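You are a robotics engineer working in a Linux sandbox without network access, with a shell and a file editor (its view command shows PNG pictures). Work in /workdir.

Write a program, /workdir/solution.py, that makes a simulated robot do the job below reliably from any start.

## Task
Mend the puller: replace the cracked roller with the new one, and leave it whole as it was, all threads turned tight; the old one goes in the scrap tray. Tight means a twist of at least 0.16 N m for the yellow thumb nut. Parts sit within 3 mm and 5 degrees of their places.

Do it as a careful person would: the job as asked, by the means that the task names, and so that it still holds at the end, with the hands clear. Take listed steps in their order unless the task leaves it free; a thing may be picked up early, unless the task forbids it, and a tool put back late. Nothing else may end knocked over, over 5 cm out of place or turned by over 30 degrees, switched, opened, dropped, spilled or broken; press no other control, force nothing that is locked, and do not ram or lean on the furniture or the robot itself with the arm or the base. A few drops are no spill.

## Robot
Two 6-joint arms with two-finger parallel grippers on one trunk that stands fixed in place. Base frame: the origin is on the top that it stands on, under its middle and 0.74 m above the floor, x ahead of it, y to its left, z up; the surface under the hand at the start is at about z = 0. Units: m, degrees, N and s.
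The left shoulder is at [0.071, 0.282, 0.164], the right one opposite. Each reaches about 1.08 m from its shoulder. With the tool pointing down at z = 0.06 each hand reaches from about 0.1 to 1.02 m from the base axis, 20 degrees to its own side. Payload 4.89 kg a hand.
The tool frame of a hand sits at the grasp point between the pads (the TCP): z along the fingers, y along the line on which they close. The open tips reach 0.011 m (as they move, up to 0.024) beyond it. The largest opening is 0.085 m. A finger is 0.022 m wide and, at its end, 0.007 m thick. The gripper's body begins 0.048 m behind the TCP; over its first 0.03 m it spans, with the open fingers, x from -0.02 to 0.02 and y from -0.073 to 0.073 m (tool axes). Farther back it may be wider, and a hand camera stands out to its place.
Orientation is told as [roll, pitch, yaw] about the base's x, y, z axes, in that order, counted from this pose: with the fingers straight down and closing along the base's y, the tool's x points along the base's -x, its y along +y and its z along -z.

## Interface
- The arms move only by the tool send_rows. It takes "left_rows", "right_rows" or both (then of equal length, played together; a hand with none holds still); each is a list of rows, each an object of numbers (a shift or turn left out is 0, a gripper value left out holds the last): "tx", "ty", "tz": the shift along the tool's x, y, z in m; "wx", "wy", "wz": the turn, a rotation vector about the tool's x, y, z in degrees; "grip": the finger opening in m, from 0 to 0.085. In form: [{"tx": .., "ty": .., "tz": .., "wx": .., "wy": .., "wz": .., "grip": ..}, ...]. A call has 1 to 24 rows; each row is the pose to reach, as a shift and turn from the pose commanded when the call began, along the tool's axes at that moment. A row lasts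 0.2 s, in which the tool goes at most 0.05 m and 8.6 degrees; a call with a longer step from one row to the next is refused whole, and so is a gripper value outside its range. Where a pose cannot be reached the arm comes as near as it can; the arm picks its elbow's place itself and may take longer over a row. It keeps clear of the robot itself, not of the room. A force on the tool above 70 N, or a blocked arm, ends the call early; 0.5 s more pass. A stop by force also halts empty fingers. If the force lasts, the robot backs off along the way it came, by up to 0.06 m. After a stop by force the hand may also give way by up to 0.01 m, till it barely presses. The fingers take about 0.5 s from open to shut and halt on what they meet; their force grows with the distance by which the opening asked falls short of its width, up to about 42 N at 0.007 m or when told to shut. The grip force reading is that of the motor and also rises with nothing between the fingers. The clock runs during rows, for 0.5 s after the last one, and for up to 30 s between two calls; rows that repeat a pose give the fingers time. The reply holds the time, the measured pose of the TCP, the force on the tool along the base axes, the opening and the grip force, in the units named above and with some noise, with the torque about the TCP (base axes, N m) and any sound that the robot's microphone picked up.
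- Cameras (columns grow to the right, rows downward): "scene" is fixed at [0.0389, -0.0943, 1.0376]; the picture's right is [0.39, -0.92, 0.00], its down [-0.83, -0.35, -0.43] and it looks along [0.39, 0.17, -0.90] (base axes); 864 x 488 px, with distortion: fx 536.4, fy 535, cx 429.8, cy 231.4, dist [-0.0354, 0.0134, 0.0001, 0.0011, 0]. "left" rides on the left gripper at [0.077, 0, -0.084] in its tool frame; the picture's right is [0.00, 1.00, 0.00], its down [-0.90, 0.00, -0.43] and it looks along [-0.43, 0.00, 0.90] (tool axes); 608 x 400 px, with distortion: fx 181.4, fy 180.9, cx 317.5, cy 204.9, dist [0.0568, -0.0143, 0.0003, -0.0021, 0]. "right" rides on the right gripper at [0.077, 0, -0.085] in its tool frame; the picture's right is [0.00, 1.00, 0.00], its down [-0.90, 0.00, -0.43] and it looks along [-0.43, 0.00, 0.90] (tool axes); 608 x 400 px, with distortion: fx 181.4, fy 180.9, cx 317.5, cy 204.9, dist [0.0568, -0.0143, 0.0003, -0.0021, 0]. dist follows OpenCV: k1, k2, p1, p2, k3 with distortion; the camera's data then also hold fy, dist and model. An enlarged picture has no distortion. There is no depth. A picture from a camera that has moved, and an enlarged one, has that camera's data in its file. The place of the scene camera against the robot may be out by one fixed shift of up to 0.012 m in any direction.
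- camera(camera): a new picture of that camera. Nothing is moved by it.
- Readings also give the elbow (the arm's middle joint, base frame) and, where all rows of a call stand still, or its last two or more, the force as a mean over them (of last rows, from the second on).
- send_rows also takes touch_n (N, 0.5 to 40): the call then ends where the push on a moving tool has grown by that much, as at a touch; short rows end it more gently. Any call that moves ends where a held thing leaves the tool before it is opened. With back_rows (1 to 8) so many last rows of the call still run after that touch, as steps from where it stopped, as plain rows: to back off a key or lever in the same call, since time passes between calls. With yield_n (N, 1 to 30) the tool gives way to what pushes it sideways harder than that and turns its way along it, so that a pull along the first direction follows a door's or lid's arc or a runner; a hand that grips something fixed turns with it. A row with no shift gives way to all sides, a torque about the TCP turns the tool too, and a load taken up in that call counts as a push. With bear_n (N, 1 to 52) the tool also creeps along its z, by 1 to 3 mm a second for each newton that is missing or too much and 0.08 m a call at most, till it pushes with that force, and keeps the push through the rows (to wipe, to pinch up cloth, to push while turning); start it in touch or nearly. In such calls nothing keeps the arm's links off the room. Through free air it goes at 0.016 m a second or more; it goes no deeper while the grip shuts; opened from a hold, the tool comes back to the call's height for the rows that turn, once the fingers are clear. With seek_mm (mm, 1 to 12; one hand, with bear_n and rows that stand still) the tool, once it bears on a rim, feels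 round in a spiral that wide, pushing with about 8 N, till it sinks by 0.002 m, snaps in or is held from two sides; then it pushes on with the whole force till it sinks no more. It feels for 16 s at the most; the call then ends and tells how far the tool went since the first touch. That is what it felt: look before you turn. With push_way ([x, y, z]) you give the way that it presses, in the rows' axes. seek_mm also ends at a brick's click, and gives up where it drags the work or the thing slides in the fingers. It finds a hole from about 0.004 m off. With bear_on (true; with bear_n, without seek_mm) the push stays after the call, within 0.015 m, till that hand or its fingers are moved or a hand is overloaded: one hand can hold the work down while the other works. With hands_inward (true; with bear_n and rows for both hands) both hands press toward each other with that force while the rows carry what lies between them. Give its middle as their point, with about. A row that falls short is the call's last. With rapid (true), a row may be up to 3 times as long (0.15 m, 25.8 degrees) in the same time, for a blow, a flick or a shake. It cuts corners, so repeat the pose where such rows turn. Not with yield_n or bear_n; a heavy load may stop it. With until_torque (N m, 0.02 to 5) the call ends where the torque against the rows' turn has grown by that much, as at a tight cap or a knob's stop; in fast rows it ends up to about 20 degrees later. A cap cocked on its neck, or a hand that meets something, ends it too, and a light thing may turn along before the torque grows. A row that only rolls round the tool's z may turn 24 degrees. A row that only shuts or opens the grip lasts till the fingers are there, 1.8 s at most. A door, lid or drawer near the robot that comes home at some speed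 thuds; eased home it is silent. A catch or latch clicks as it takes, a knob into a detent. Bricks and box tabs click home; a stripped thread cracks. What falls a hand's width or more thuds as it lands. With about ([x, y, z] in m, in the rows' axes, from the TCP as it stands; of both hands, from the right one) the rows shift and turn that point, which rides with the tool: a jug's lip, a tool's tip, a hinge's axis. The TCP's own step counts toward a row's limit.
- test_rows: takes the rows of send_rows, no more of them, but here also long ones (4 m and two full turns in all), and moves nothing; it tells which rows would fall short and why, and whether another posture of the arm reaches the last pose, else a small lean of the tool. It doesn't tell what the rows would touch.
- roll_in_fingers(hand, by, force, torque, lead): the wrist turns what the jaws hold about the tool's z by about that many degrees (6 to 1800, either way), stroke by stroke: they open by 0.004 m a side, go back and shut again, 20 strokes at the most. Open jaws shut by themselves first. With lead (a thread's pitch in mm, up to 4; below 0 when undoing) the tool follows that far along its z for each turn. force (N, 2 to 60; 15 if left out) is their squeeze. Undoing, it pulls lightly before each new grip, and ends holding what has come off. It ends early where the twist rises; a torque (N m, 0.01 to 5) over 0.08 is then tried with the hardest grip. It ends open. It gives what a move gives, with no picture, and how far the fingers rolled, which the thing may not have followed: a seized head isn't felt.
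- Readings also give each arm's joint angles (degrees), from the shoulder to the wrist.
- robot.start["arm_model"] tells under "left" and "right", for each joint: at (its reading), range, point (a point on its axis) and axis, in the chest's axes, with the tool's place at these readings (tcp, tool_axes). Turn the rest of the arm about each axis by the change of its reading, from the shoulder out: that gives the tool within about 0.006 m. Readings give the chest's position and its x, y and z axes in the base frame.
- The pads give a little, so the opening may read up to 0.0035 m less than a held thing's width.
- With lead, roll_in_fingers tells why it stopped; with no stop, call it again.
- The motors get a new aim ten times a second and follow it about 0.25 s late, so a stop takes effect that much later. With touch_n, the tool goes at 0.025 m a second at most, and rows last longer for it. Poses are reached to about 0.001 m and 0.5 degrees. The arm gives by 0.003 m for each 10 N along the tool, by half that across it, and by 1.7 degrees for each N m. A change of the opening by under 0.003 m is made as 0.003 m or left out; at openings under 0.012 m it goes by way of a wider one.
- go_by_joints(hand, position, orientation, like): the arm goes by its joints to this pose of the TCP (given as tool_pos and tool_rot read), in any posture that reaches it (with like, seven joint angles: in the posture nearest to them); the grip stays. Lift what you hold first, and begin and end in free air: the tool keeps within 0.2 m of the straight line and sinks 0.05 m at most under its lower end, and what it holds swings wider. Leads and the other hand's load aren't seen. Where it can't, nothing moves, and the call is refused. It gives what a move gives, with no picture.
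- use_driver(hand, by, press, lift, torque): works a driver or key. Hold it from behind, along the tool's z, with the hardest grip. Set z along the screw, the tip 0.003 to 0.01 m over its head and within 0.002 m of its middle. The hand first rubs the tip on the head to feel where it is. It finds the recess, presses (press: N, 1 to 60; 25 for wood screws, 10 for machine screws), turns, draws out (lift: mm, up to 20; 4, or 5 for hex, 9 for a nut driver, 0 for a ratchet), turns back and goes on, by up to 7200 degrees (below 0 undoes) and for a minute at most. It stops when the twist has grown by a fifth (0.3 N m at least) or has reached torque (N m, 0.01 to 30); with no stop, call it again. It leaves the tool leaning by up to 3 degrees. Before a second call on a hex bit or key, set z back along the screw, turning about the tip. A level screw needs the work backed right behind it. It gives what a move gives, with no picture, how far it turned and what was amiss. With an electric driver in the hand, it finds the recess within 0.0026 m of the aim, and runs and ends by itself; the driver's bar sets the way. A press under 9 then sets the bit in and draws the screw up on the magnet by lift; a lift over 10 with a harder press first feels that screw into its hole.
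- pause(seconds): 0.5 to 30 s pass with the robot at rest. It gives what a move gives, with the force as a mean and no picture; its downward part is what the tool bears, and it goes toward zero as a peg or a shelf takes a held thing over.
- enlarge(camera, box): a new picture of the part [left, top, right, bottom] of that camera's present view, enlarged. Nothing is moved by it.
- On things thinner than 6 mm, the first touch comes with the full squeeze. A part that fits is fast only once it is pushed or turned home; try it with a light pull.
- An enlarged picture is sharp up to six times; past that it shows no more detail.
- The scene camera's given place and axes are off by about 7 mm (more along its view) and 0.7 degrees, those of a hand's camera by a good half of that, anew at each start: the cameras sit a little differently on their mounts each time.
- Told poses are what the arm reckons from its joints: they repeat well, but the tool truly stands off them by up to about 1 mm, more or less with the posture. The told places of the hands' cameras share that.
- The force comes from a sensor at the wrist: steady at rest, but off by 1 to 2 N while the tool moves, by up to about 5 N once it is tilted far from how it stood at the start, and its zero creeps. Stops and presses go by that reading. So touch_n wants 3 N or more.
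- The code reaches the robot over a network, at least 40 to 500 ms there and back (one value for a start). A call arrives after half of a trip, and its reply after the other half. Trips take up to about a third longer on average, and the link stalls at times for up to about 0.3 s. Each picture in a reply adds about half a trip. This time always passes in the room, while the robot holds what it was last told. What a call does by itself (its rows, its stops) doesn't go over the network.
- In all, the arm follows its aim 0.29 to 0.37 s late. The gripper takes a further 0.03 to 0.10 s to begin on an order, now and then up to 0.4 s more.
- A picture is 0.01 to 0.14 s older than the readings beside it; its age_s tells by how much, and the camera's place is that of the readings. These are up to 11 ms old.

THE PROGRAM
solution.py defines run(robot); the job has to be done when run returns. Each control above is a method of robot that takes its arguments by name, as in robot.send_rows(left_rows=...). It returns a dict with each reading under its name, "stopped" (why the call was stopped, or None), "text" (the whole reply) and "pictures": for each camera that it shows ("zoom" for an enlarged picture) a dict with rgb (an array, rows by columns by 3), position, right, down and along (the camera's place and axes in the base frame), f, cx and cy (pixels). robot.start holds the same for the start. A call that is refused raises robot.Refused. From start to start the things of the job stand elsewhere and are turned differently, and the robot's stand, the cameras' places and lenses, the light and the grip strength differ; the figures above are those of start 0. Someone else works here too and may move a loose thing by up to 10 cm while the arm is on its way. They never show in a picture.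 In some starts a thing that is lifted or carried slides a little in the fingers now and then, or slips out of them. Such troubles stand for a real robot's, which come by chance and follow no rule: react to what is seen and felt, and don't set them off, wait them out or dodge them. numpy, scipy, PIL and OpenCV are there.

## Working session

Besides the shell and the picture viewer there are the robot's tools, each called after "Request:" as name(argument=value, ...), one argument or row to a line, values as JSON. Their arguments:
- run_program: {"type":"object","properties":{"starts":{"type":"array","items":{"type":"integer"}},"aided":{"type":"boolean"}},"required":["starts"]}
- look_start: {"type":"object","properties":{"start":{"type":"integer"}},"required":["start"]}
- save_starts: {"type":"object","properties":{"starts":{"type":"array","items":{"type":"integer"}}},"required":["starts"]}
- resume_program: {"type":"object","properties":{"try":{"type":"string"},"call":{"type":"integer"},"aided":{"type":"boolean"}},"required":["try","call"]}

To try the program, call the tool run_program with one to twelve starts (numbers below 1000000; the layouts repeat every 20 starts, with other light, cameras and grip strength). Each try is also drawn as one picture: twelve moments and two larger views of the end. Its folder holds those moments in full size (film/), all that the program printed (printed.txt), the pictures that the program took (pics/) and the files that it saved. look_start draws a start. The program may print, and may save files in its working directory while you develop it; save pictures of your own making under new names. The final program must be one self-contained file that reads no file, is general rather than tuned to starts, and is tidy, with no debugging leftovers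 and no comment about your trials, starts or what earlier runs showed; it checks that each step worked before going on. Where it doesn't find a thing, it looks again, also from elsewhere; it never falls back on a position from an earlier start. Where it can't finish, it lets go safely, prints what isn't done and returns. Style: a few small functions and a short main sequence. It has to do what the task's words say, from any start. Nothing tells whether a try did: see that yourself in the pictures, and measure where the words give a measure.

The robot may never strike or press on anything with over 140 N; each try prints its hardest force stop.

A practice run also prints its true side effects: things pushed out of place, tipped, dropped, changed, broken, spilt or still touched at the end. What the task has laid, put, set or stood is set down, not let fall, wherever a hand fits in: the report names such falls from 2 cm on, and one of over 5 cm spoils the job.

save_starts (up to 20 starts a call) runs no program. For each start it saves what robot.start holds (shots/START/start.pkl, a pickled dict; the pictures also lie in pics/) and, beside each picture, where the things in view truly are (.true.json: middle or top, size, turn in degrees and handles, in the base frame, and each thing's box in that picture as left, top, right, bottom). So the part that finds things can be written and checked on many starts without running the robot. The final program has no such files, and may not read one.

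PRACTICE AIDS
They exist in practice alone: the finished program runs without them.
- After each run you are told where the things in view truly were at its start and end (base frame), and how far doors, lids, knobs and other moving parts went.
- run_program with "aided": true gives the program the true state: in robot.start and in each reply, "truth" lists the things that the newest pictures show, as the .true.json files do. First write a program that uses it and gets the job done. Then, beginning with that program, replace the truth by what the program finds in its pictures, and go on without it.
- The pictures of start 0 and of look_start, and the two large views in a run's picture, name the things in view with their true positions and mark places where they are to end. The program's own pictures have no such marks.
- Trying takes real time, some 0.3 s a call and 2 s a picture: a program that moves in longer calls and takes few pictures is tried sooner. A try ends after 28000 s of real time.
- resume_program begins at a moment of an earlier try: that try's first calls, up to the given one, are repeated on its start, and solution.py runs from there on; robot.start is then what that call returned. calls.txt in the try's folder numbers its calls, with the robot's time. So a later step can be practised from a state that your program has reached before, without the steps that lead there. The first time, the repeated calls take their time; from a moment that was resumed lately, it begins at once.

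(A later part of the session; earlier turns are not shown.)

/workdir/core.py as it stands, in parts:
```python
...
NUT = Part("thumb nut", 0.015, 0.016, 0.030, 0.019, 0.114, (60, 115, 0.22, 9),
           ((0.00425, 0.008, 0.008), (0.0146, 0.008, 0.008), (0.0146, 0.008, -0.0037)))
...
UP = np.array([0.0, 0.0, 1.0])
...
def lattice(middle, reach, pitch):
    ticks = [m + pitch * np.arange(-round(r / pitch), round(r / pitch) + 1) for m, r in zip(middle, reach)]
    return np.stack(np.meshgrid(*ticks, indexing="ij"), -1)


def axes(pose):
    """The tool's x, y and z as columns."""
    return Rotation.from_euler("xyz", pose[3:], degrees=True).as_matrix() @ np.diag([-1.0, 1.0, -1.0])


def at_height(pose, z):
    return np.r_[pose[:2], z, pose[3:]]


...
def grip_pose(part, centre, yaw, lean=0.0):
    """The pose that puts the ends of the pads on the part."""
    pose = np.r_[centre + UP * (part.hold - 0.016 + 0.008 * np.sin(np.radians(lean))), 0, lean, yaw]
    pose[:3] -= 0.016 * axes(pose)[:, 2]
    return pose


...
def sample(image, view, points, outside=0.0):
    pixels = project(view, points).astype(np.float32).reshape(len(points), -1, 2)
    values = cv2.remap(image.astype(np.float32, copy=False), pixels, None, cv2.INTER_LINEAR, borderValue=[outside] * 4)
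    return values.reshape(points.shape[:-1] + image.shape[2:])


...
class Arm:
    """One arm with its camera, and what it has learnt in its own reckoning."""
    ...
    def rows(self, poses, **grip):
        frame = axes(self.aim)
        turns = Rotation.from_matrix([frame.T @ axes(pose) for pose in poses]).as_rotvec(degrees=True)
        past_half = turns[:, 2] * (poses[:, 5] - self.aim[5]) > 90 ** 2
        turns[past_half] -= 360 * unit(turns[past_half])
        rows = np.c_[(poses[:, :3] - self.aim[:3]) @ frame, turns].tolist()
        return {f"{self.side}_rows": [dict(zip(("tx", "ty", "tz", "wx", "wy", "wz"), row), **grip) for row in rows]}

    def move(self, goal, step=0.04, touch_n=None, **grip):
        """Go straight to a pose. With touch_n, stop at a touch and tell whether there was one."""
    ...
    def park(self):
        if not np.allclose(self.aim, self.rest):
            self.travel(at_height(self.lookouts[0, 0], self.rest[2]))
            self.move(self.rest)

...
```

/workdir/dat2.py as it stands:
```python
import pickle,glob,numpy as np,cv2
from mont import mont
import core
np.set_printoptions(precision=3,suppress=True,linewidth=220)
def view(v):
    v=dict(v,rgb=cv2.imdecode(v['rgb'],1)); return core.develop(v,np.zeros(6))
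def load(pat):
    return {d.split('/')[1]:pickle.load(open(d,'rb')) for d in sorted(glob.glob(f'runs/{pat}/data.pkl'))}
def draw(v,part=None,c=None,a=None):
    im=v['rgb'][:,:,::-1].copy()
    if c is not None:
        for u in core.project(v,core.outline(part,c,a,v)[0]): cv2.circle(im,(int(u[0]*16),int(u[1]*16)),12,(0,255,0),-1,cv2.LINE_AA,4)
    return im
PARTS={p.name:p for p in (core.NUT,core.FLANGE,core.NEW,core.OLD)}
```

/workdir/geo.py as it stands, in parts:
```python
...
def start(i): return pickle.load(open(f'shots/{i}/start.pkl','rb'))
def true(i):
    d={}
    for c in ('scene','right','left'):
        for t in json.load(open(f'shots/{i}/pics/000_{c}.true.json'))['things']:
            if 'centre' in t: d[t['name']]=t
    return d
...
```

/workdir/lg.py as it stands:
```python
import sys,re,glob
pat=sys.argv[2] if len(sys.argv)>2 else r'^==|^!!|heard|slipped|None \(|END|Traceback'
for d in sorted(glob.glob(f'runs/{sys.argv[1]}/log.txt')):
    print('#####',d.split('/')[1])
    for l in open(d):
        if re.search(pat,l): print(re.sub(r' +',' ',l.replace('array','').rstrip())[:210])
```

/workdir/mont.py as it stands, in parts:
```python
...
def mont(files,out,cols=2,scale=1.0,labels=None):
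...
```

```bash
cd /workdir && cat mont.py; python - <<'E'
from dat2 import *
D=load('048_start304')['048_start304']
for i,d in enumerate(D):
    if d['kind']=='fit': print(i,d['part'],len(d['views']),d['guess'],d['found'],d['truth'],d['time'])
ims=[]
for d in D:
    if d['kind']=='fit' and len(d['views'])==2 and d['time']>330:
        for v in d['views']: ims.append(draw(view(v)))
        break
cv2.imwrite('v/a.png',np.hstack([cv2.resize(i,(700,700)) for i in ims]))
E
ls shots/0; cat shots/0/*scene*.true.json 2>/dev/null | head -80
```

```text
import sys, cv2, numpy as np
def mont(files,out,cols=2,scale=1.0,labels=None):
    ims=[cv2.imread(f) if isinstance(f,str) else f for f in files]
    ims=[cv2.resize(i,None,fx=scale,fy=scale,interpolation=cv2.INTER_AREA if scale<1 else cv2.INTER_CUBIC) for i in ims]
    h=max(i.shape[0] for i in ims); w=max(i.shape[1] for i in ims)
    rows=(len(ims)+cols-1)//cols
    M=np.zeros((rows*h,cols*w,3),np.uint8)
    for k,i in enumerate(ims):
        r,c=divmod(k,cols); M[r*h:r*h+i.shape[0],c*w:c*w+i.shape[1]]=i
        l=labels[k] if labels else (files[k][-28:] if isinstance(files[k],str) else str(k))
        cv2.putText(M,l,(c*w+4,r*h+14),0,0.45,(0,255,0),1)
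    cv2.imwrite(out,M)
if __name__=='__main__':
    mont(sys.argv[4:],sys.argv[1],int(sys.argv[2]),float(sys.argv[3]))
1 thumb nut 1 [0.298 0.078 0.119] (array([0.295, 0.077, 0.118]), array([-0., -0.,  1.])) ([0.3, 0.074, 0.114], -90.0, 0) 17.3
2 thumb nut 1 [0.298 0.078 0.114] (array([0.303, 0.079, 0.115]), array([-0.,  0.,  1.])) ([0.3, 0.074, 0.114], -90.0, 0) 22.9
3 thumb nut 1 [0.298 0.078 0.114] (array([0.303, 0.079, 0.114]), array([-0., -0.,  1.])) ([0.3, 0.074, 0.114], -90.0, 0) 27.1
4 thumb nut 1 [0.298 0.078 0.114] (array([0.296, 0.078, 0.114]), array([0., 0., 1.])) ([0.3, 0.074, 0.114], -90.0, 0) 34.2
5 thumb nut 1 [0.298 0.078 0.114] (array([0.296, 0.078, 0.115]), array([ 0., -0.,  1.])) ([0.3, 0.074, 0.114], -90.0, 0) 38.4
6 thumb nut 1 [0.298 0.078 0.114] (array([0.296, 0.078, 0.115]), array([0., 0., 1.])) ([0.3, 0.074, 0.114], -90.0, 0) 41.7
7 thumb nut 1 [0.298 0.078 0.114] (array([0.297, 0.069, 0.115]), array([ 0., -0.,  1.])) ([0.3, 0.074, 0.114], -90.0, 0) 46.9
8 thumb nut 1 [0.298 0.078 0.114] (array([0.297, 0.07 , 0.115]), array([0., 0., 1.])) ([0.3, 0.074, 0.114], -90.0, 0) 51.1
10 thumb nut 1 [0.298 0.072 0.113] (array([0.299, 0.071, 0.108]), array([ 0., -0.,  1.])) ([0.3, 0.074, 0.114], -90.0, 0) 71.7
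11 thumb nut 1 [0.298 0.072 0.114] (array([0.299, 0.074, 0.108]), array([-0.,  0.,  1.])) ([0.3, 0.074, 0.114], -90.0, 0) 77.3
12 thumb nut 1 [0.298 0.072 0.114] (array([0.299, 0.074, 0.107]), array([-0.,  0.,  1.])) ([0.3, 0.074, 0.114], -90.0, 0) 81.5
13 thumb nut 1 [0.298 0.072 0.114] (array([0.3  , 0.072, 0.107]), array([-0.,  0.,  1.])) ([0.3, 0.074, 0.114], -90.0, 0) 88.8
14 thumb nut 1 [0.298 0.072 0.114] (array([0.299, 0.073, 0.108]), array([-0.,  0.,  1.])) ([0.3, 0.074, 0.114], -90.0, 0) 92.9
15 thumb nut 1 [0.298 0.072 0.114] (array([0.3  , 0.071, 0.108]), array([-0., -0.,  1.])) ([0.3, 0.074, 0.114], -90.0, 0) 96.3
16 thumb nut 1 [0.298 0.072 0.114] (array([0.302, 0.073, 0.108]), array([ 0., -0.,  1.])) ([0.3, 0.074, 0.114], -90.0, 0) 101.5
17 thumb nut 1 [0.298 0.072 0.114] (array([0.301, 0.073, 0.108]), array([ 0., -0.,  1.])) ([0.3, 0.074, 0.114], -90.0, 0) 105.7
19 thumb nut 2 [0.3   0.074 0.114] (array([0.301, 0.073, 0.115]), array([-0.01, -0.  ,  1.  ])) ([0.3, 0.074, 0.114], -90.0, 0) 121.9
20 thumb nut 1 [0.301 0.073 0.115] (array([0.3  , 0.074, 0.115]), array([-0.01, -0.  ,  1.  ])) ([0.3, 0.074, 0.114], -90.0, 0) 132.2
22 thumb nut 2 [ 0.058 -0.018 -0.007] (array([ 0.053, -0.02 , -0.011]), array([ 0.14 ,  0.99 , -0.015])) ([0.061, -0.014, 0.008], 56.0, 180) 341.7
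24 thumb nut 2 [ 0.058 -0.018 -0.001] (array([ 0.062, -0.014,  0.003]), array([ 0.002, -0.   ,  1.   ])) ([0.061, -0.014, 0.008], 56.0, 180) 356.6
26 thumb nut 2 [ 0.058 -0.018 -0.001] (array([ 0.062, -0.013,  0.003]), array([ 0.006, -0.006,  1.   ])) ([0.061, -0.014, 0.008], 56.0, 180) 388.3
28 thumb nut 2 [ 0.058 -0.018 -0.001] (array([ 0.062, -0.014,  0.003]), array([ 0.005, -0.008,  1.   ])) ([0.061, -0.014, 0.008], 56.0, 180) 420.9
pics
start.pkl
```

View /workdir/v/a.png

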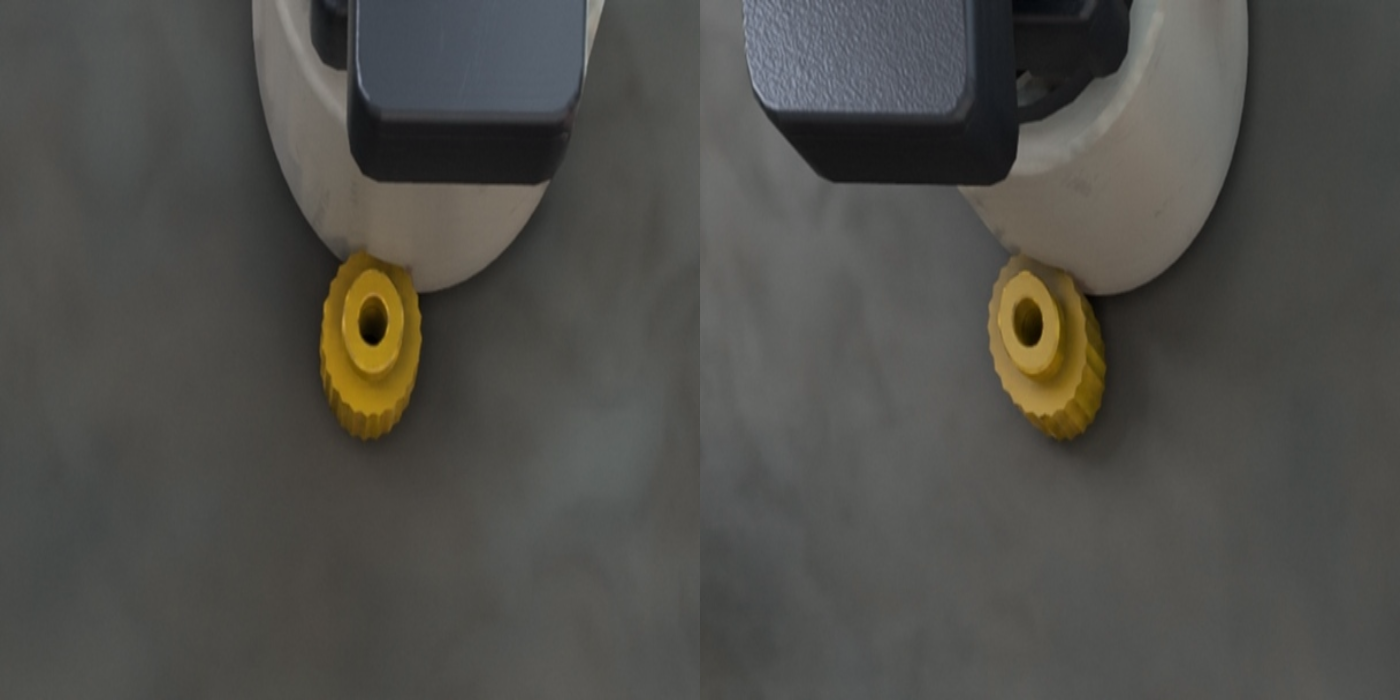

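```bash
cd /workdir && grep -l "left the tool" runs/*/log.txt runs/*/printed.txt 2>/dev/null | head -50; python lg.py '04[4578]_*' 'left the tool|slipped' | cut -c1-200
```

```text
runs/044_start204/log.txt
runs/044_start209/log.txt
runs/044_start212/log.txt
runs/047_start10/log.txt
runs/048_start10/log.txt
runs/048_start301/log.txt
runs/048_start303/log.txt
runs/048_start304/log.txt
runs/048_start305/log.txt
runs/048_start307/log.txt
runs/048_start312/log.txt
##### 044_start11
##### 044_start201
##### 044_start202
##### 044_start203
##### 044_start204
STOP right t 304.3 pos [0.3001, -0.0706, 0.1897] [0.0, -0.6, 75.3] F [0.4, -0.7, 0.0] T [0.08, 0.06, 0.0] op 0.0 32.8 J [36.9, -8.2, 0.0, 121.3, 113.5, 89.6, -38.4] stop stopped in row 5 (right hand):
end right t 304.3 pos [0.3001, -0.0706, 0.1897] [0.0, -0.6, 75.3] F [0.4, -0.7, 0.0] T [0.08, 0.06, 0.0] op 0.0 32.8 J [36.9, -8.2, 0.0, 121.3, 113.5, 89.6, -38.4] stop stopped in row 5 (right hand): 
##### 044_start205
##### 044_start207
##### 044_start208
##### 044_start209
STOP right t 282.1 pos [0.2997, 0.0741, 0.19] [-0.1, -0.2, 90.0] F [0.3, 0.0, -1.5] T [-0.01, 0.07, 0.01] op 0.0148 4.0 J [50.0, 9.5, 0.0, 103.2, 112.9, 90.0, -40.0] stop stopped in row 7 (right hand)
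end right t 282.1 pos [0.2997, 0.0741, 0.19] [-0.1, -0.2, 90.0] F [0.3, 0.0, -1.5] T [-0.01, 0.07, 0.01] op 0.0148 4.0 J [50.0, 9.5, 0.0, 103.2, 112.9, 90.0, -40.0] stop stopped in row 7 (right hand):
##### 044_start212
STOP left t 323.9 pos [0.3561, 0.1558, 0.1025] [0.1, 0.1, -134.9] F [0.0, 0.0, 0.0] T [-0.03, -0.01, 0.0] op 0.0 23.5 J [22.0, -4.6, 0.0, 133.0, 128.5, 90.0, -112.9] stop stopped in row 5 (left hand):
end left t 323.9 pos [0.3561, 0.1558, 0.1025] [0.1, 0.1, -134.9] F [0.0, 0.0, 0.0] T [-0.03, -0.01, 0.0] op 0.0 23.5 J [22.0, -4.6, 0.0, 133.0, 128.5, 90.0, -112.9] stop stopped in row 5 (left hand): 
##### 044_start213
##### 044_start217
##### 045_start0
##### 045_start10
##### 045_start11
##### 047_start0
##### 047_start10
 #435 730.2 send_rows left [0.2494, 0.0802, 0.3306] [-0.2, 0.0, -60.0] op 0.0449 stopped in row 7 (left hand): the held thing left the tool ['heard: thud, thud']
##### 047_start11
##### 048_start0
##### 048_start10
 #533 830.2 send_rows left [0.2393, 0.2358, 0.1223] [0.2, 0.0, -75.2] op 0.0 stopped in row 7 (left hand): the held thing left the tool []
!! thread_on the thumb nut slipped out of the fingers
!! fasten the thumb nut slipped out of the fingers
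##### 048_start11
##### 048_start301
 #396 681.5 send_rows left [0.2492, 0.0751, 0.1763] [0.1, 0.1, -62.2] op 0.0 stopped in row 5 (left hand): the held thing left the tool ['stops so far: 4, the hardest at 90 N']
!! lay the new roller slipped out of the fingers
##### 048_start302
##### 048_start303
 #352 468.6 send_rows left [0.2141, 0.1452, 0.1024] [0.1, 0.3, 45.0] op 0.0 stopped in row 5 (left hand): the held thing left the tool []
!! thread_on the new roller slipped out of the fingers
##### 048_start304
 #173 328.6 send_rows left [0.18, 0.0731, 0.1904] [-0.1, 0.0, -44.8] op 0.0 stopped in row 20 (left hand): the held thing left the tool ['heard: thud']
!! lay the thumb nut slipped out of the fingers
##### 048_start305
 #175 326.6 send_rows left [0.2903, 0.2139, 0.1813] [0.0, 0.0, -59.8] op 0.0 stopped in row 1 (left hand): the held thing left the tool ['heard: thud']
!! lay the thumb nut slipped out of the fingers
##### 048_start307
 #248 387.5 send_rows right [0.2497, 0.075, 0.1493] [-0.1, -0.2, 89.9] op 0.0392 stopped in row 5 (right hand): the held thing left the tool []
!! scrap the cracked roller slipped out of the fingers
 #342 486.1 send_rows left [0.2492, -0.2211, 0.0976] [-0.1, 0.1, -120.1] op 0.0 stopped in row 5 (left hand): the held thing left the tool []
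!! thread_on the new roller slipped out of the fingers
 #376 525.6 send_rows left [0.2496, 0.0249, 0.1897] [0.0, 0.5, -82.5] op 0.0 stopped in row 7 (left hand): the held thing left the tool ['heard: thud, thud']
!! thread_on the new roller slipped out of the fingers
##### 048_start308
##### 048_start309
##### 048_start312
 #258 396.6 send_rows right [0.2508, 0.1231, 0.1881] [-0.4, 0.2, 89.7] op 0.0 stopped in row 7 (right hand): the held thing left the tool []
!! scrap the cracked roller slipped out of the fingers
 #356 494.1 send_rows left [0.2535, -0.1683, 0.0993] [0.3, 0.3, -134.9] op 0.0 stopped in row 5 (left hand): the held thing left the tool []
!! thread_on the new roller slipped out of the fingers
```

```bash
cd /workdir && ls shots/0/pics; python - <<'E'
import json,glob
for s in sorted(glob.glob('shots/*'),key=lambda x:int(x.split('/')[1])):
    T={}
    for f in glob.glob(s+'/pics/*.true.json'):
        j=json.load(open(f))
        L=j if isinstance(j,list) else j.get('things',j)
        for t in L:
            if isinstance(t,dict) and 'centre' in t: T[t['name']]=t
    print(s[6:],{k[:9]:[round(x,2) for x in v['centre'][:2]] for k,v in T.items() if k not in('guide flange','cracked roller')})
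E
```

```text
000_left.json
000_left.png
000_left.true.json
000_right.json
000_right.png
000_right.true.json
000_scene.json
000_scene.png
000_scene.true.json
0 {'new rolle': [0.34, 0.23], 'yellow th': [0.3, 0.02], 'leaflet': [0.55, -0.04], 'thread co': [0.45, -0.4], 'scrap tra': [0.3, -0.27]}
1 {'new rolle': [0.37, 0.11], 'yellow th': [0.25, 0.07], 'leaflet': [0.54, -0.06], 'thread co': [0.4, -0.35], 'scrap tra': [0.25, -0.22]}
2 {'new rolle': [0.18, 0.13], 'yellow th': [0.3, 0.02], 'leaflet': [0.55, 0.1], 'thread co': [0.45, -0.4], 'scrap tra': [0.3, -0.27]}
3 {'new rolle': [0.21, 0.14], 'yellow th': [0.25, -0.03], 'leaflet': [0.57, 0.04], 'thread co': [0.4, -0.45]}
4 {'new rolle': [0.24, 0.25], 'yellow th': [0.3, 0.07], 'leaflet': [0.56, -0.01], 'thread co': [0.45, -0.35], 'scrap tra': [0.3, -0.22]}
5 {'new rolle': [0.14, 0.08], 'yellow th': [0.25, 0.07], 'thread co': [0.4, -0.35], 'leaflet': [0.5, 0.08]}
7 {'new rolle': [0.33, 0.17], 'yellow th': [0.25, 0.07], 'leaflet': [0.49, 0.08], 'thread co': [0.4, -0.35], 'scrap tra': [0.25, -0.22]}
8 {'new rolle': [0.39, 0.25], 'yellow th': [0.3, 0.12], 'leaflet': [0.55, 0.2], 'thread co': [0.45, -0.3], 'scrap tra': [0.3, -0.17]}
9 {'new rolle': [0.18, 0.02], 'yellow th': [0.3, 0.07], 'thread co': [0.45, -0.35], 'leaflet': [0.52, 0.1], 'scrap tra': [0.3, -0.22]}
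10 {'new rolle': [0.21, 0.34], 'yellow th': [0.3, 0.07], 'leaflet': [0.55, -0.03], 'thread co': [0.45, -0.35]}
11 {'new rolle': [0.05, 0.21], 'yellow th': [0.2, -0.03], 'leaflet': [0.5, -0.18], 'thread co': [0.35, -0.45]}
12 {'new rolle': [0.36, 0.15], 'yellow th': [0.25, 0.12], 'leaflet': [0.55, 0.16], 'thread co': [0.4, -0.3], 'scrap tra': [0.25, -0.17]}
13 {'new rolle': [0.21, 0.11], 'yellow th': [0.3, 0.12], 'leaflet': [0.55, 0.05], 'thread co': [0.45, -0.3], 'scrap tra': [0.3, -0.17]}
14 {'new rolle': [0.31, 0.07], 'yellow th': [0.2, 0.02], 'leaflet': [0.5, 0.06], 'thread co': [0.35, -0.4], 'scrap tra': [0.2, -0.27]}
15 {'new rolle': [0.33, 0.26], 'yellow th': [0.3, 0.07], 'leaflet': [0.55, 0.01], 'thread co': [0.45, -0.35]}
16 {'new rolle': [0.23, 0.2], 'yellow th': [0.3, 0.02], 'leaflet': [0.53, 0.09], 'thread co': [0.45, -0.4], 'scrap tra': [0.3, -0.27]}
17 {'new rolle': [0.1, 0.05], 'yellow th': [0.2, 0.02], 'leaflet': [0.46, -0.12], 'thread co': [0.35, -0.4]}
18 {'new rolle': [0.16, 0.27], 'yellow th': [0.15, 0.12], 'leaflet': [0.41, -0.01]}
19 {'new rolle': [0.25, 0.22], 'yellow th': [0.3, -0.03], 'leaflet': [0.53, -0.04], 'thread co': [0.45, -0.45], 'scrap tra': [0.3, -0.32]}
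```

```bash
cd /workdir && python - <<'E'
import pickle,numpy as np
s=pickle.load(open('shots/0/start.pkl','rb'))
print(s.keys())
import pprint
pprint.pprint(s['arm_model']['left'],width=200)
print(s['left_tool_pos'],s['left_elbow'],s['chest position'])
E
grep -n "lay left\|lay right\|choose" runs/048_start303/log.txt | cut -c1-200; cat geo.py | head -60
```

```text
dict_keys(['stopped', 'text', 'time', 'left_tool_pos', 'left_tool_rot', 'left_force', 'left_torque', 'left_opening', 'left_gripper_force', 'left_joint angles', 'left_elbow', 'right_tool_pos', 'right_tool_rot', 'right_force', 'right_torque', 'right_opening', 'right_gripper_force', 'right_joint angles', 'right_elbow', 'chest position', 'chest axes', 'pictures', 'arm_model'])
{'at': [-4.67, 12.06, 0.01, 80.87, 92.95, 89.99, -4.62],
 'axis': [[0.0, 0.0, -1.0], [-0.0813, 0.9967, 0.0], [0.0, 0.0, 0.0], [-0.0813, 0.9967, 0.0], [0.0813, -0.9967, 0.0], [0.9967, 0.0813, 0.0004], [-0.0004, 0.0002, 1.0]],
 'point': [[0.06, 0.42, 0.0], [0.0712, 0.2825, 0.0], [0.0712, 0.2825, 0.0], [0.1491, 0.4202, 0.4157], [0.5393, 0.4521, 0.3956], [0.5496, 0.3255, 0.3956], [0.6493, 0.3336, 0.2957]],
 'range': [[-170.0, 170.0], [-95.0, 112.0], [0.0, 0.0], [2.0, 164.0], [-66.0, 273.0], [-170.0, 170.0], [-175.0, 175.0]],
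 'slides': [False, False, False, False, False, False, False],
 'tcp': [0.6494, 0.3336, 0.1536],
 'tool_axes': [[-1.0, -0.0008, -0.0004], [-0.0008, 1.0, -0.0002], [0.0004, -0.0002, -1.0]]}
[0.6493, 0.3336, 0.3176] [0.1491, 0.42, 0.5797] [-0.0, 0.0002, 0.1642]
12:   choose left thumb nut [ 0.2495 -0.0254  0.114 ] <6> -> [  0.2495  -0.0254   0.1329   0.       0.     -90.    ]
17:== #169 316.2 lay left [ 0.1298 -0.0256  0.    ]
18:   choose left thumb nut [ 0.1298 -0.0256  0.    ] <42> -> [ 0.1298 -0.0256  0.0272  0.      0.     30.    ]
23:   choose left guide flange [ 0.2493 -0.0257  0.0974] <6> -> [  0.2493  -0.0257   0.1188   0.       0.     -90.    ]
25:== #207 355.7 lay left [0.3698 0.0344 0.    ]
26:   choose left guide flange [0.3698 0.0344 0.    ] <42> -> [  0.3698   0.0344   0.0297   0.       0.1004 -60.    ]
31:   choose right cracked roller [ 0.2496 -0.0266  0.07  ] <6> -> [ 0.2496 -0.0266  0.088   0.      0.     90.    ]
36:== #251 406.3 lay right [ 0.25  -0.318  0.004]
37:   choose right cracked roller [ 0.25  -0.318  0.004] <42> -> [ 0.2546 -0.318   0.0471  0.     14.9161  0.    ]
45:   choose left new roller [0.2146 0.1436 0.0195] <63> -> [ 0.2146  0.1436  0.0375  0.      0.     45.    ]
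48:   choose left new roller [ 0.2498 -0.0256  0.07  ] ([  0.2498  -0.0257   0.0879   0.       0.2015 -90.    ] [ 0.2498 -0.0255  0.0879  0.      0.2015 90.    ]) -> [  0.2498  -0.0257   0.0879   0.  
54:   choose left new roller [0.2124 0.1455 0.0195] <63> -> [ 0.2124  0.1455  0.0374  0.      0.     45.    ]
57:   choose left new roller [ 0.2498 -0.0256  0.07  ] ([  0.2498  -0.0256   0.088    0.       0.0147 -90.    ] [ 0.2498 -0.0256  0.088   0.      0.0147 90.    ]) -> [  0.2498  -0.0256   0.088    0.  
60:   choose left new roller [ 0.2498 -0.0256  0.07  ] ([  0.25    -0.0258   0.0883   0.       0.2611 -90.    ] [ 0.2496 -0.0254  0.0883  0.      0.2611 90.    ]) -> [  0.25    -0.0258   0.0883   0.  
71:   choose left guide flange [0.3702 0.0344 0.0081] <63> -> [  0.3702   0.0344   0.0295   0.       0.     -60.    ]
74:   choose left guide flange [ 0.2498 -0.0256  0.098 ] ([  0.2498  -0.0256   0.1194   0.      -0.0546 -90.    ] [ 0.2498 -0.0256  0.1194  0.     -0.0546 90.    ]) -> [  0.2498  -0.0256   0.1194   0.
77:   choose left guide flange [ 0.2498 -0.0256  0.098 ] ([  0.2501  -0.0262   0.1209   0.       0.6341 -90.    ] [ 0.2495 -0.0251  0.1209  0.      0.6341 90.    ]) -> [  0.2501  -0.0262   0.1209   0.
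94:   choose left thumb nut [ 0.1293 -0.0255  0.0079] <63> -> [ 0.1293 -0.0255  0.0268  0.      0.     30.    ]
97:   choose left thumb nut [ 0.2498 -0.0256  0.122 ] ([  0.2498  -0.0253   0.1409   0.      -1.0121 -90.    ] [ 0.2498 -0.0259  0.1409  0.     -1.0121 90.    ]) -> [  0.2498  -0.0253   0.1409   0.   
100:   choose left thumb nut [ 0.2498 -0.0256  0.122 ] ([  0.2499  -0.0257   0.1416   0.       0.3215 -90.    ] [ 0.2497 -0.0255  0.1416  0.      0.3215 90.    ]) -> [  0.2499  -0.0257   0.1416   0.  
import pickle,json,numpy as np,cv2
np.set_printoptions(precision=4,suppress=True,linewidth=200)
def start(i): return pickle.load(open(f'shots/{i}/start.pkl','rb'))
def true(i):
    d={}
    for c in ('scene','right','left'):
        for t in json.load(open(f'shots/{i}/pics/000_{c}.true.json'))['things']:
            if 'centre' in t: d[t['name']]=t
    return d
def load(path):
    p=json.load(open(path.replace('.png','.json')))
    for k in ('position','right','down','along'): p[k]=np.array(p[k])
    p['rgb']=cv2.imread(path)[:,:,::-1].copy(); return p
def K(p): return np.array([[p['f'],0,p['cx']],[0,p.get('fy',p['f']),p['cy']],[0,0,1.]])
def D(p): return np.array(p.get('dist',[0]*5),float)
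def A(p): return np.array([p['right'],p['down'],p['along']])
def ray(p,uv):
    n=cv2.undistortPoints(np.array(uv,float).reshape(-1,1,2),K(p),D(p)).reshape(-1,2)
    return np.c_[n,np.ones(len(n))]@A(p)
def onz(p,uv,z):
    d=ray(p,uv); return p['position']+d*((z-p['position'][2])/d[:,2])[:,None]
def proj(p,X):
    c=(np.array(X,float).reshape(-1,3)-p['position'])@A(p).T
    return cv2.projectPoints(c,np.zeros(3),np.zeros(3),K(p),D(p))[0].reshape(-1,2)
def ortho(p,x0,x1,y0,y1,z,res):
    xs=np.arange(x1,x0,-res); ys=np.arange(y1,y0,-res)
    X,Y=np.meshgrid(xs,ys,indexing='ij'); P=np.c_[X.ravel(),Y.ravel(),np.full(X.size,z)]
    c=(P-p['position'])@A(p).T
    uv=proj(p,P); bad=(c[:,2]<=0.01)|(np.hypot(c[:,0],c[:,1])>2.1*c[:,2]); uv[bad]=-10
    uv=uv.reshape(*X.shape,2).astype(np.float32)
    return cv2.remap(p['rgb'],uv[...,0],uv[...,1],cv2.INTER_LINEAR)
```

```bash
cd /workdir && python - <<'E'
from dat2 import *
D=load('04[78]_*')
ims=[];lab=[]
for k in D:
    last=None
    for i,d in enumerate(D[k]):
        if d['kind']=='fit' and d['truth'] and d['truth'][2]>5:
            key=(d['part'],len(d['views']),tuple(d['truth'][0]))
            if key==last: continue
            last=key
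            print(k,i,d['part'],len(d['views']),d['found'],d['truth'])
            ims.append(cv2.resize(draw(view(d['views'][0])),(380,380))); lab.append(f"{k[9:]} {i} {d['part'][:5]} t{d['truth'][2]}")
mont(ims[:15],'v/a.png',5,1.0,lab)
E
```

```text
048_start304 22 thumb nut 2 (array([ 0.053, -0.02 , -0.011]), array([ 0.14 ,  0.99 , -0.015])) ([0.061, -0.014, 0.008], 56.0, 180)
048_start307 39 new roller 2 (array([ 0.25 , -0.142,  0.024]), array([0.048, 0.999, 0.002])) ([0.249, -0.142, 0.025], 177.0, 90)
048_start307 40 new roller 1 (array([ 0.249, -0.142,  0.024]), array([0.048, 0.999, 0.002])) ([0.249, -0.142, 0.025], 177.0, 90)
```

View /workdir/v/a.png

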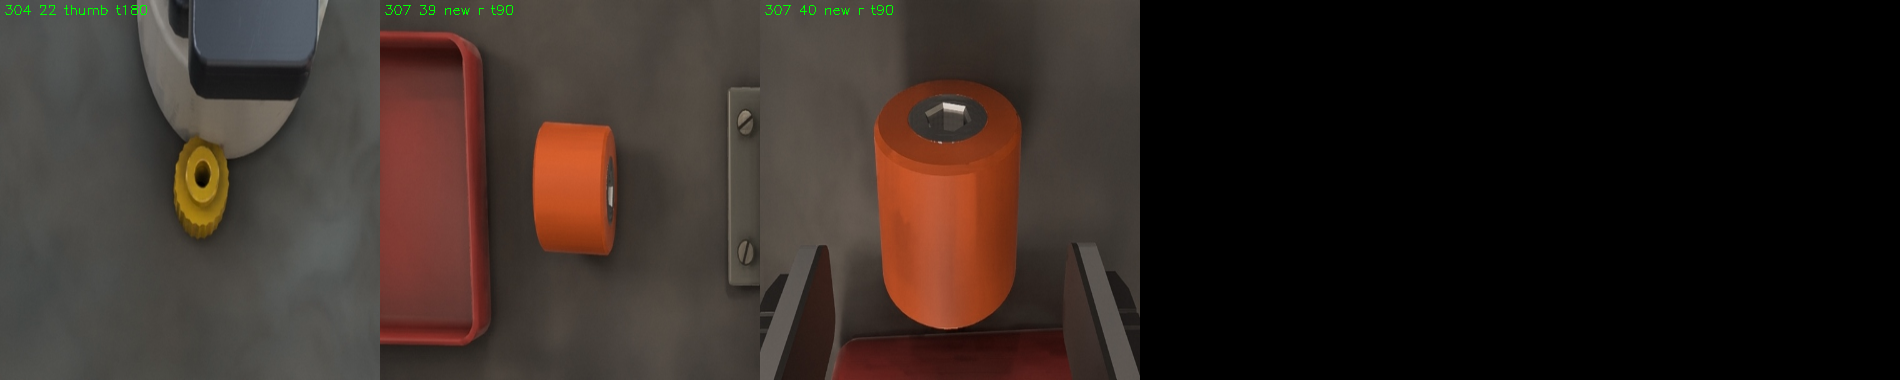

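```bash
cd /workdir && cat > t9.py <<'E'
from dat2 import *; from core import *
D=load('04[578]_*')
S={}
for k in D:
    cast=None; row=[]
    for d in D[k]:
        if d['kind']=='survey':
            vs=[view(v) for v in d['views']]
            cast=np.mean([np.median(v['light'][...,:2]-v['light'][...,1:],(0,1)) for v in vs],0); T=d['truth']
        elif len(d['views'])==2 and d['found']:
            c,a=d['found']; part=PARTS[d['part']]
            names=[n for n,t in T.items() if np.linalg.norm(c-t['centre'])<0.006]
            if np.linalg.norm(c-d['truth'][0])<0.006: names=[d['part']]
            P=c+lattice((0,0,0),(0.03,0.03,0.02),0.002).reshape(-1,3)
            along=(P-c)@a; r=np.linalg.norm(P-c-along[:,None]*a,axis=1)
            P=P[(abs(along)<part.height/2)&(r<part.radius)]
            for v in map(view,d['views']):
                l=sample(v['light'],v,P[None])[0]; t=l[:,:2]-l[:,1:]
                red,green=np.median(t,0)-cast
                hue=(np.degrees(np.arctan2(green,red))+60)%360-60; s=np.hypot(red,green)
                S.setdefault((d['part'],tuple(names)),[]).append((round(hue),round(s,2)))
for k,v in S.items():
    v=np.array(v); print(k,len(v),'hue',np.percentile(v[:,0],[0,5,50,95,100]),'str',np.percentile(v[:,1],[0,5,50,95,100]))
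E
python t9.py
```

```text
('thumb nut', ('thumb nut',)) 66 hue [75.   77.25 82.   91.75 96.  ] str [0.26  0.475 0.75  1.157 1.17 ]
('guide flange', ('guide flange',)) 64 hue [229. 230. 238. 244. 246.] str [0.34  0.36  0.51  0.669 0.68 ]
('cracked roller', ('cracked roller',)) 52 hue [11.  19.  28.5 33.  34. ] str [0.11 0.15 0.23 0.33 0.35]
('new roller', ('new roller',)) 46 hue [29. 30. 35. 41. 49.] str [0.41  0.608 0.785 0.918 0.94 ]
('guide flange', ()) 2 hue [ 43.   52.3 136.  219.7 229. ] str [0.68  0.687 0.75  0.813 0.82 ]
('thumb nut', ()) 2 hue [75.   75.15 76.5  77.85 78.  ] str [0.73  0.748 0.905 1.063 1.08 ]
('cracked roller', ('new roller',)) 8 hue [28.   29.05 34.   37.3  38.  ] str [0.72  0.724 0.825 0.889 0.91 ]
('new roller', ()) 2 hue [36.  36.3 39.  41.7 42. ] str [0.33  0.334 0.365 0.397 0.4  ]
```

```bash
cd /workdir && cp core.py solution.py && cat >> solution.py <<'E'

def run(robot):
    for side in ('left','right'):
        arm=Arm(robot,side)
        if side=='left': arm.move(at_height(arm.aim,0.3))
        c=np.array([0.061,-0.014,0.008])
        for lean in (0,15,30,45,60):
            row=''
            for yaw in range(-180,181,30):
                p=grip_pose(NUT,c,yaw,lean)
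                res=''
                for slant in (0,1):
                    over=p.copy(); over[:3]+= UP*0.16 if not slant else -0.16*axes(p)[:,2]
                    mid=np.r_[0.3,0.0,0.3,0,lean,yaw]
                    cs=[arm.aim,mid,over,p]
                    path=np.concatenate([np.linspace(a,b,6)[1:] for a,b in zip(cs,cs[1:])])
                    t=robot.test_rows(**arm.rows(path))['text']
                    res+='Y' if 'every row is in reach' in t else '.'
                    if yaw==0 and lean in(0,45): print(t[:300])
                row+=f' {yaw}:{res}'
            print(side,lean,row)
        if side=='left': arm.park()
E
```

```text
(no output)
```

Request:
resume_program(
  try="runs/048_start304",
  call=173,
  aided=true,
)

```text
start 304: the program ran to its end; ended at 373 s after 264 calls; force stops 0; side effects: none; picture: runs/052_start304/film.png
truly, at the start (base frame, m): new roller middle [0.244, 0.246, 0.02], turned 52.0 degrees; guide flange middle [0.3, 0.074, 0.098], turned -90.0 degrees; yellow thumb nut middle [0.3, 0.074, 0.114], turned -90.0 degrees; cracked roller middle [0.3, 0.074, 0.07], turned -90.0 degrees; scrap tray top [0.3, -0.22, 0.004], turned 90.0 degrees; leaflet middle [0.564, -0.008, 0.133], turned -106.0 degrees; thread cone middle [0.453, -0.35, 0.068], turned 3.0 degrees; scrap tray middle [0.3, -0.22, 0.015], turned -90.0 degrees
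truly, at the end (base frame, m): new roller middle [0.244, 0.246, 0.02], turned 52.0 degrees; guide flange middle [0.3, 0.074, 0.098], turned -90.0 degrees; yellow thumb nut middle [0.061, -0.014, 0.008], turned 56.0 degrees; cracked roller middle [0.3, 0.074, 0.07], turned -90.0 degrees; scrap tray top [0.3, -0.22, 0.004], turned 90.0 degrees; thread cone middle [0.453, -0.35, 0.068], turned 3.0 degrees; leaflet middle [0.564, -0.008, 0.133], turned -106.0 degrees; scrap tray middle [0.3, -0.22, 0.015], turned -90.0 degrees
left hand would fall short: row 10, 11, 12, 13, 14, 15 (row 10: the arm would meet the robot's body; short by 0.01 m and 0.0 degrees; no clear posture reaches the last pose from here)
left hand would fall short: row 10, 11, 12, 13, 14, 15 (row 10: the arm would meet the robot's body; short by 0.01 m and 0.0 degrees; no clear posture reaches the last pose from here)
left 0  -180:.. -150:.. -120:.. -90:.. -60:.. -30:.. 0:.. 30:.. 60:.. 90:.. 120:.. 150:.. 180:..
left 15  -180:.. -150:.. -120:.. -90:.. -60:.. -30:.. 0:.. 30:.. 60:.. 90:.. 120:.. 150:.. 180:..
left 30  -180:.. -150:.. -120:.. -90:.. -60:.Y -30:.Y 0:.Y 30:.Y 60:.. 90:.. 120:.. 150:.. 180:..
left hand would fall short: row 15 (row 15: the arm would meet the robot's body; short by 0.035 m and 0.0 degrees; another posture of the arm reaches the last pose)
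every row is in reach
left 45  -180:.. -150:.. -120:.. -90:.. -60:.Y -30:.Y 0:.Y 30:.Y 60:.. 90:.. 120:.. 150:.. 180:..
left 60  -180:.. -150:.. -120:.. -90:.. -60:.. -30:.Y 0:.Y 30:.Y 60:.. 90:.. 120:.. 150:.. 180:..
right hand would fall short: row 10, 11, 12, 13, 14, 15 (row 10: the arm would meet the robot's body; short by 0.01 m and 0.0 degrees; no clear posture reaches the last pose from here; it does with the tool turned by [15.0, 0.0, 0.0] degrees about the base axes)
right hand would fall short: row 10, 11, 12, 13, 14, 15 (row 10: the arm would meet the robot's body; short by 0.01 m and 0.0 degrees; no clear posture reaches the last pose from here; it does with the tool turned by [15.0, 0.0, 0.0] degrees about the base axes)
right 0  -180:.. -150:.. -120:.. -90:.. -60:.. -30:.. 0:.. 30:.. 60:.. 90:.. 120:.. 150:.. 180:..
right 15  -180:.. -150:.. -120:.. -90:.. -60:.. -30:.. 0:.. 30:.. 60:.. 90:.. 120:.. 150:.. 180:..
right 30  -180:.. -150:.. -120:.. -90:.. -60:.. -30:YY 0:YY 30:.. 60:.. 90:.. 120:.. 150:.. 180:..
every row is in reach
every row is in reach
right 45  -180:.. -150:.. -120:.. -90:.. -60:.. -30:YY 0:YY 30:.. 60:.. 90:.. 120:.. 150:.. 180:..
right 60  -180:.. -150:.. -120:.. -90:.. -60:.. -30:YY 0:YY 30:.. 60:.. 90:.. 120:.. 150:.. 180:..
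```

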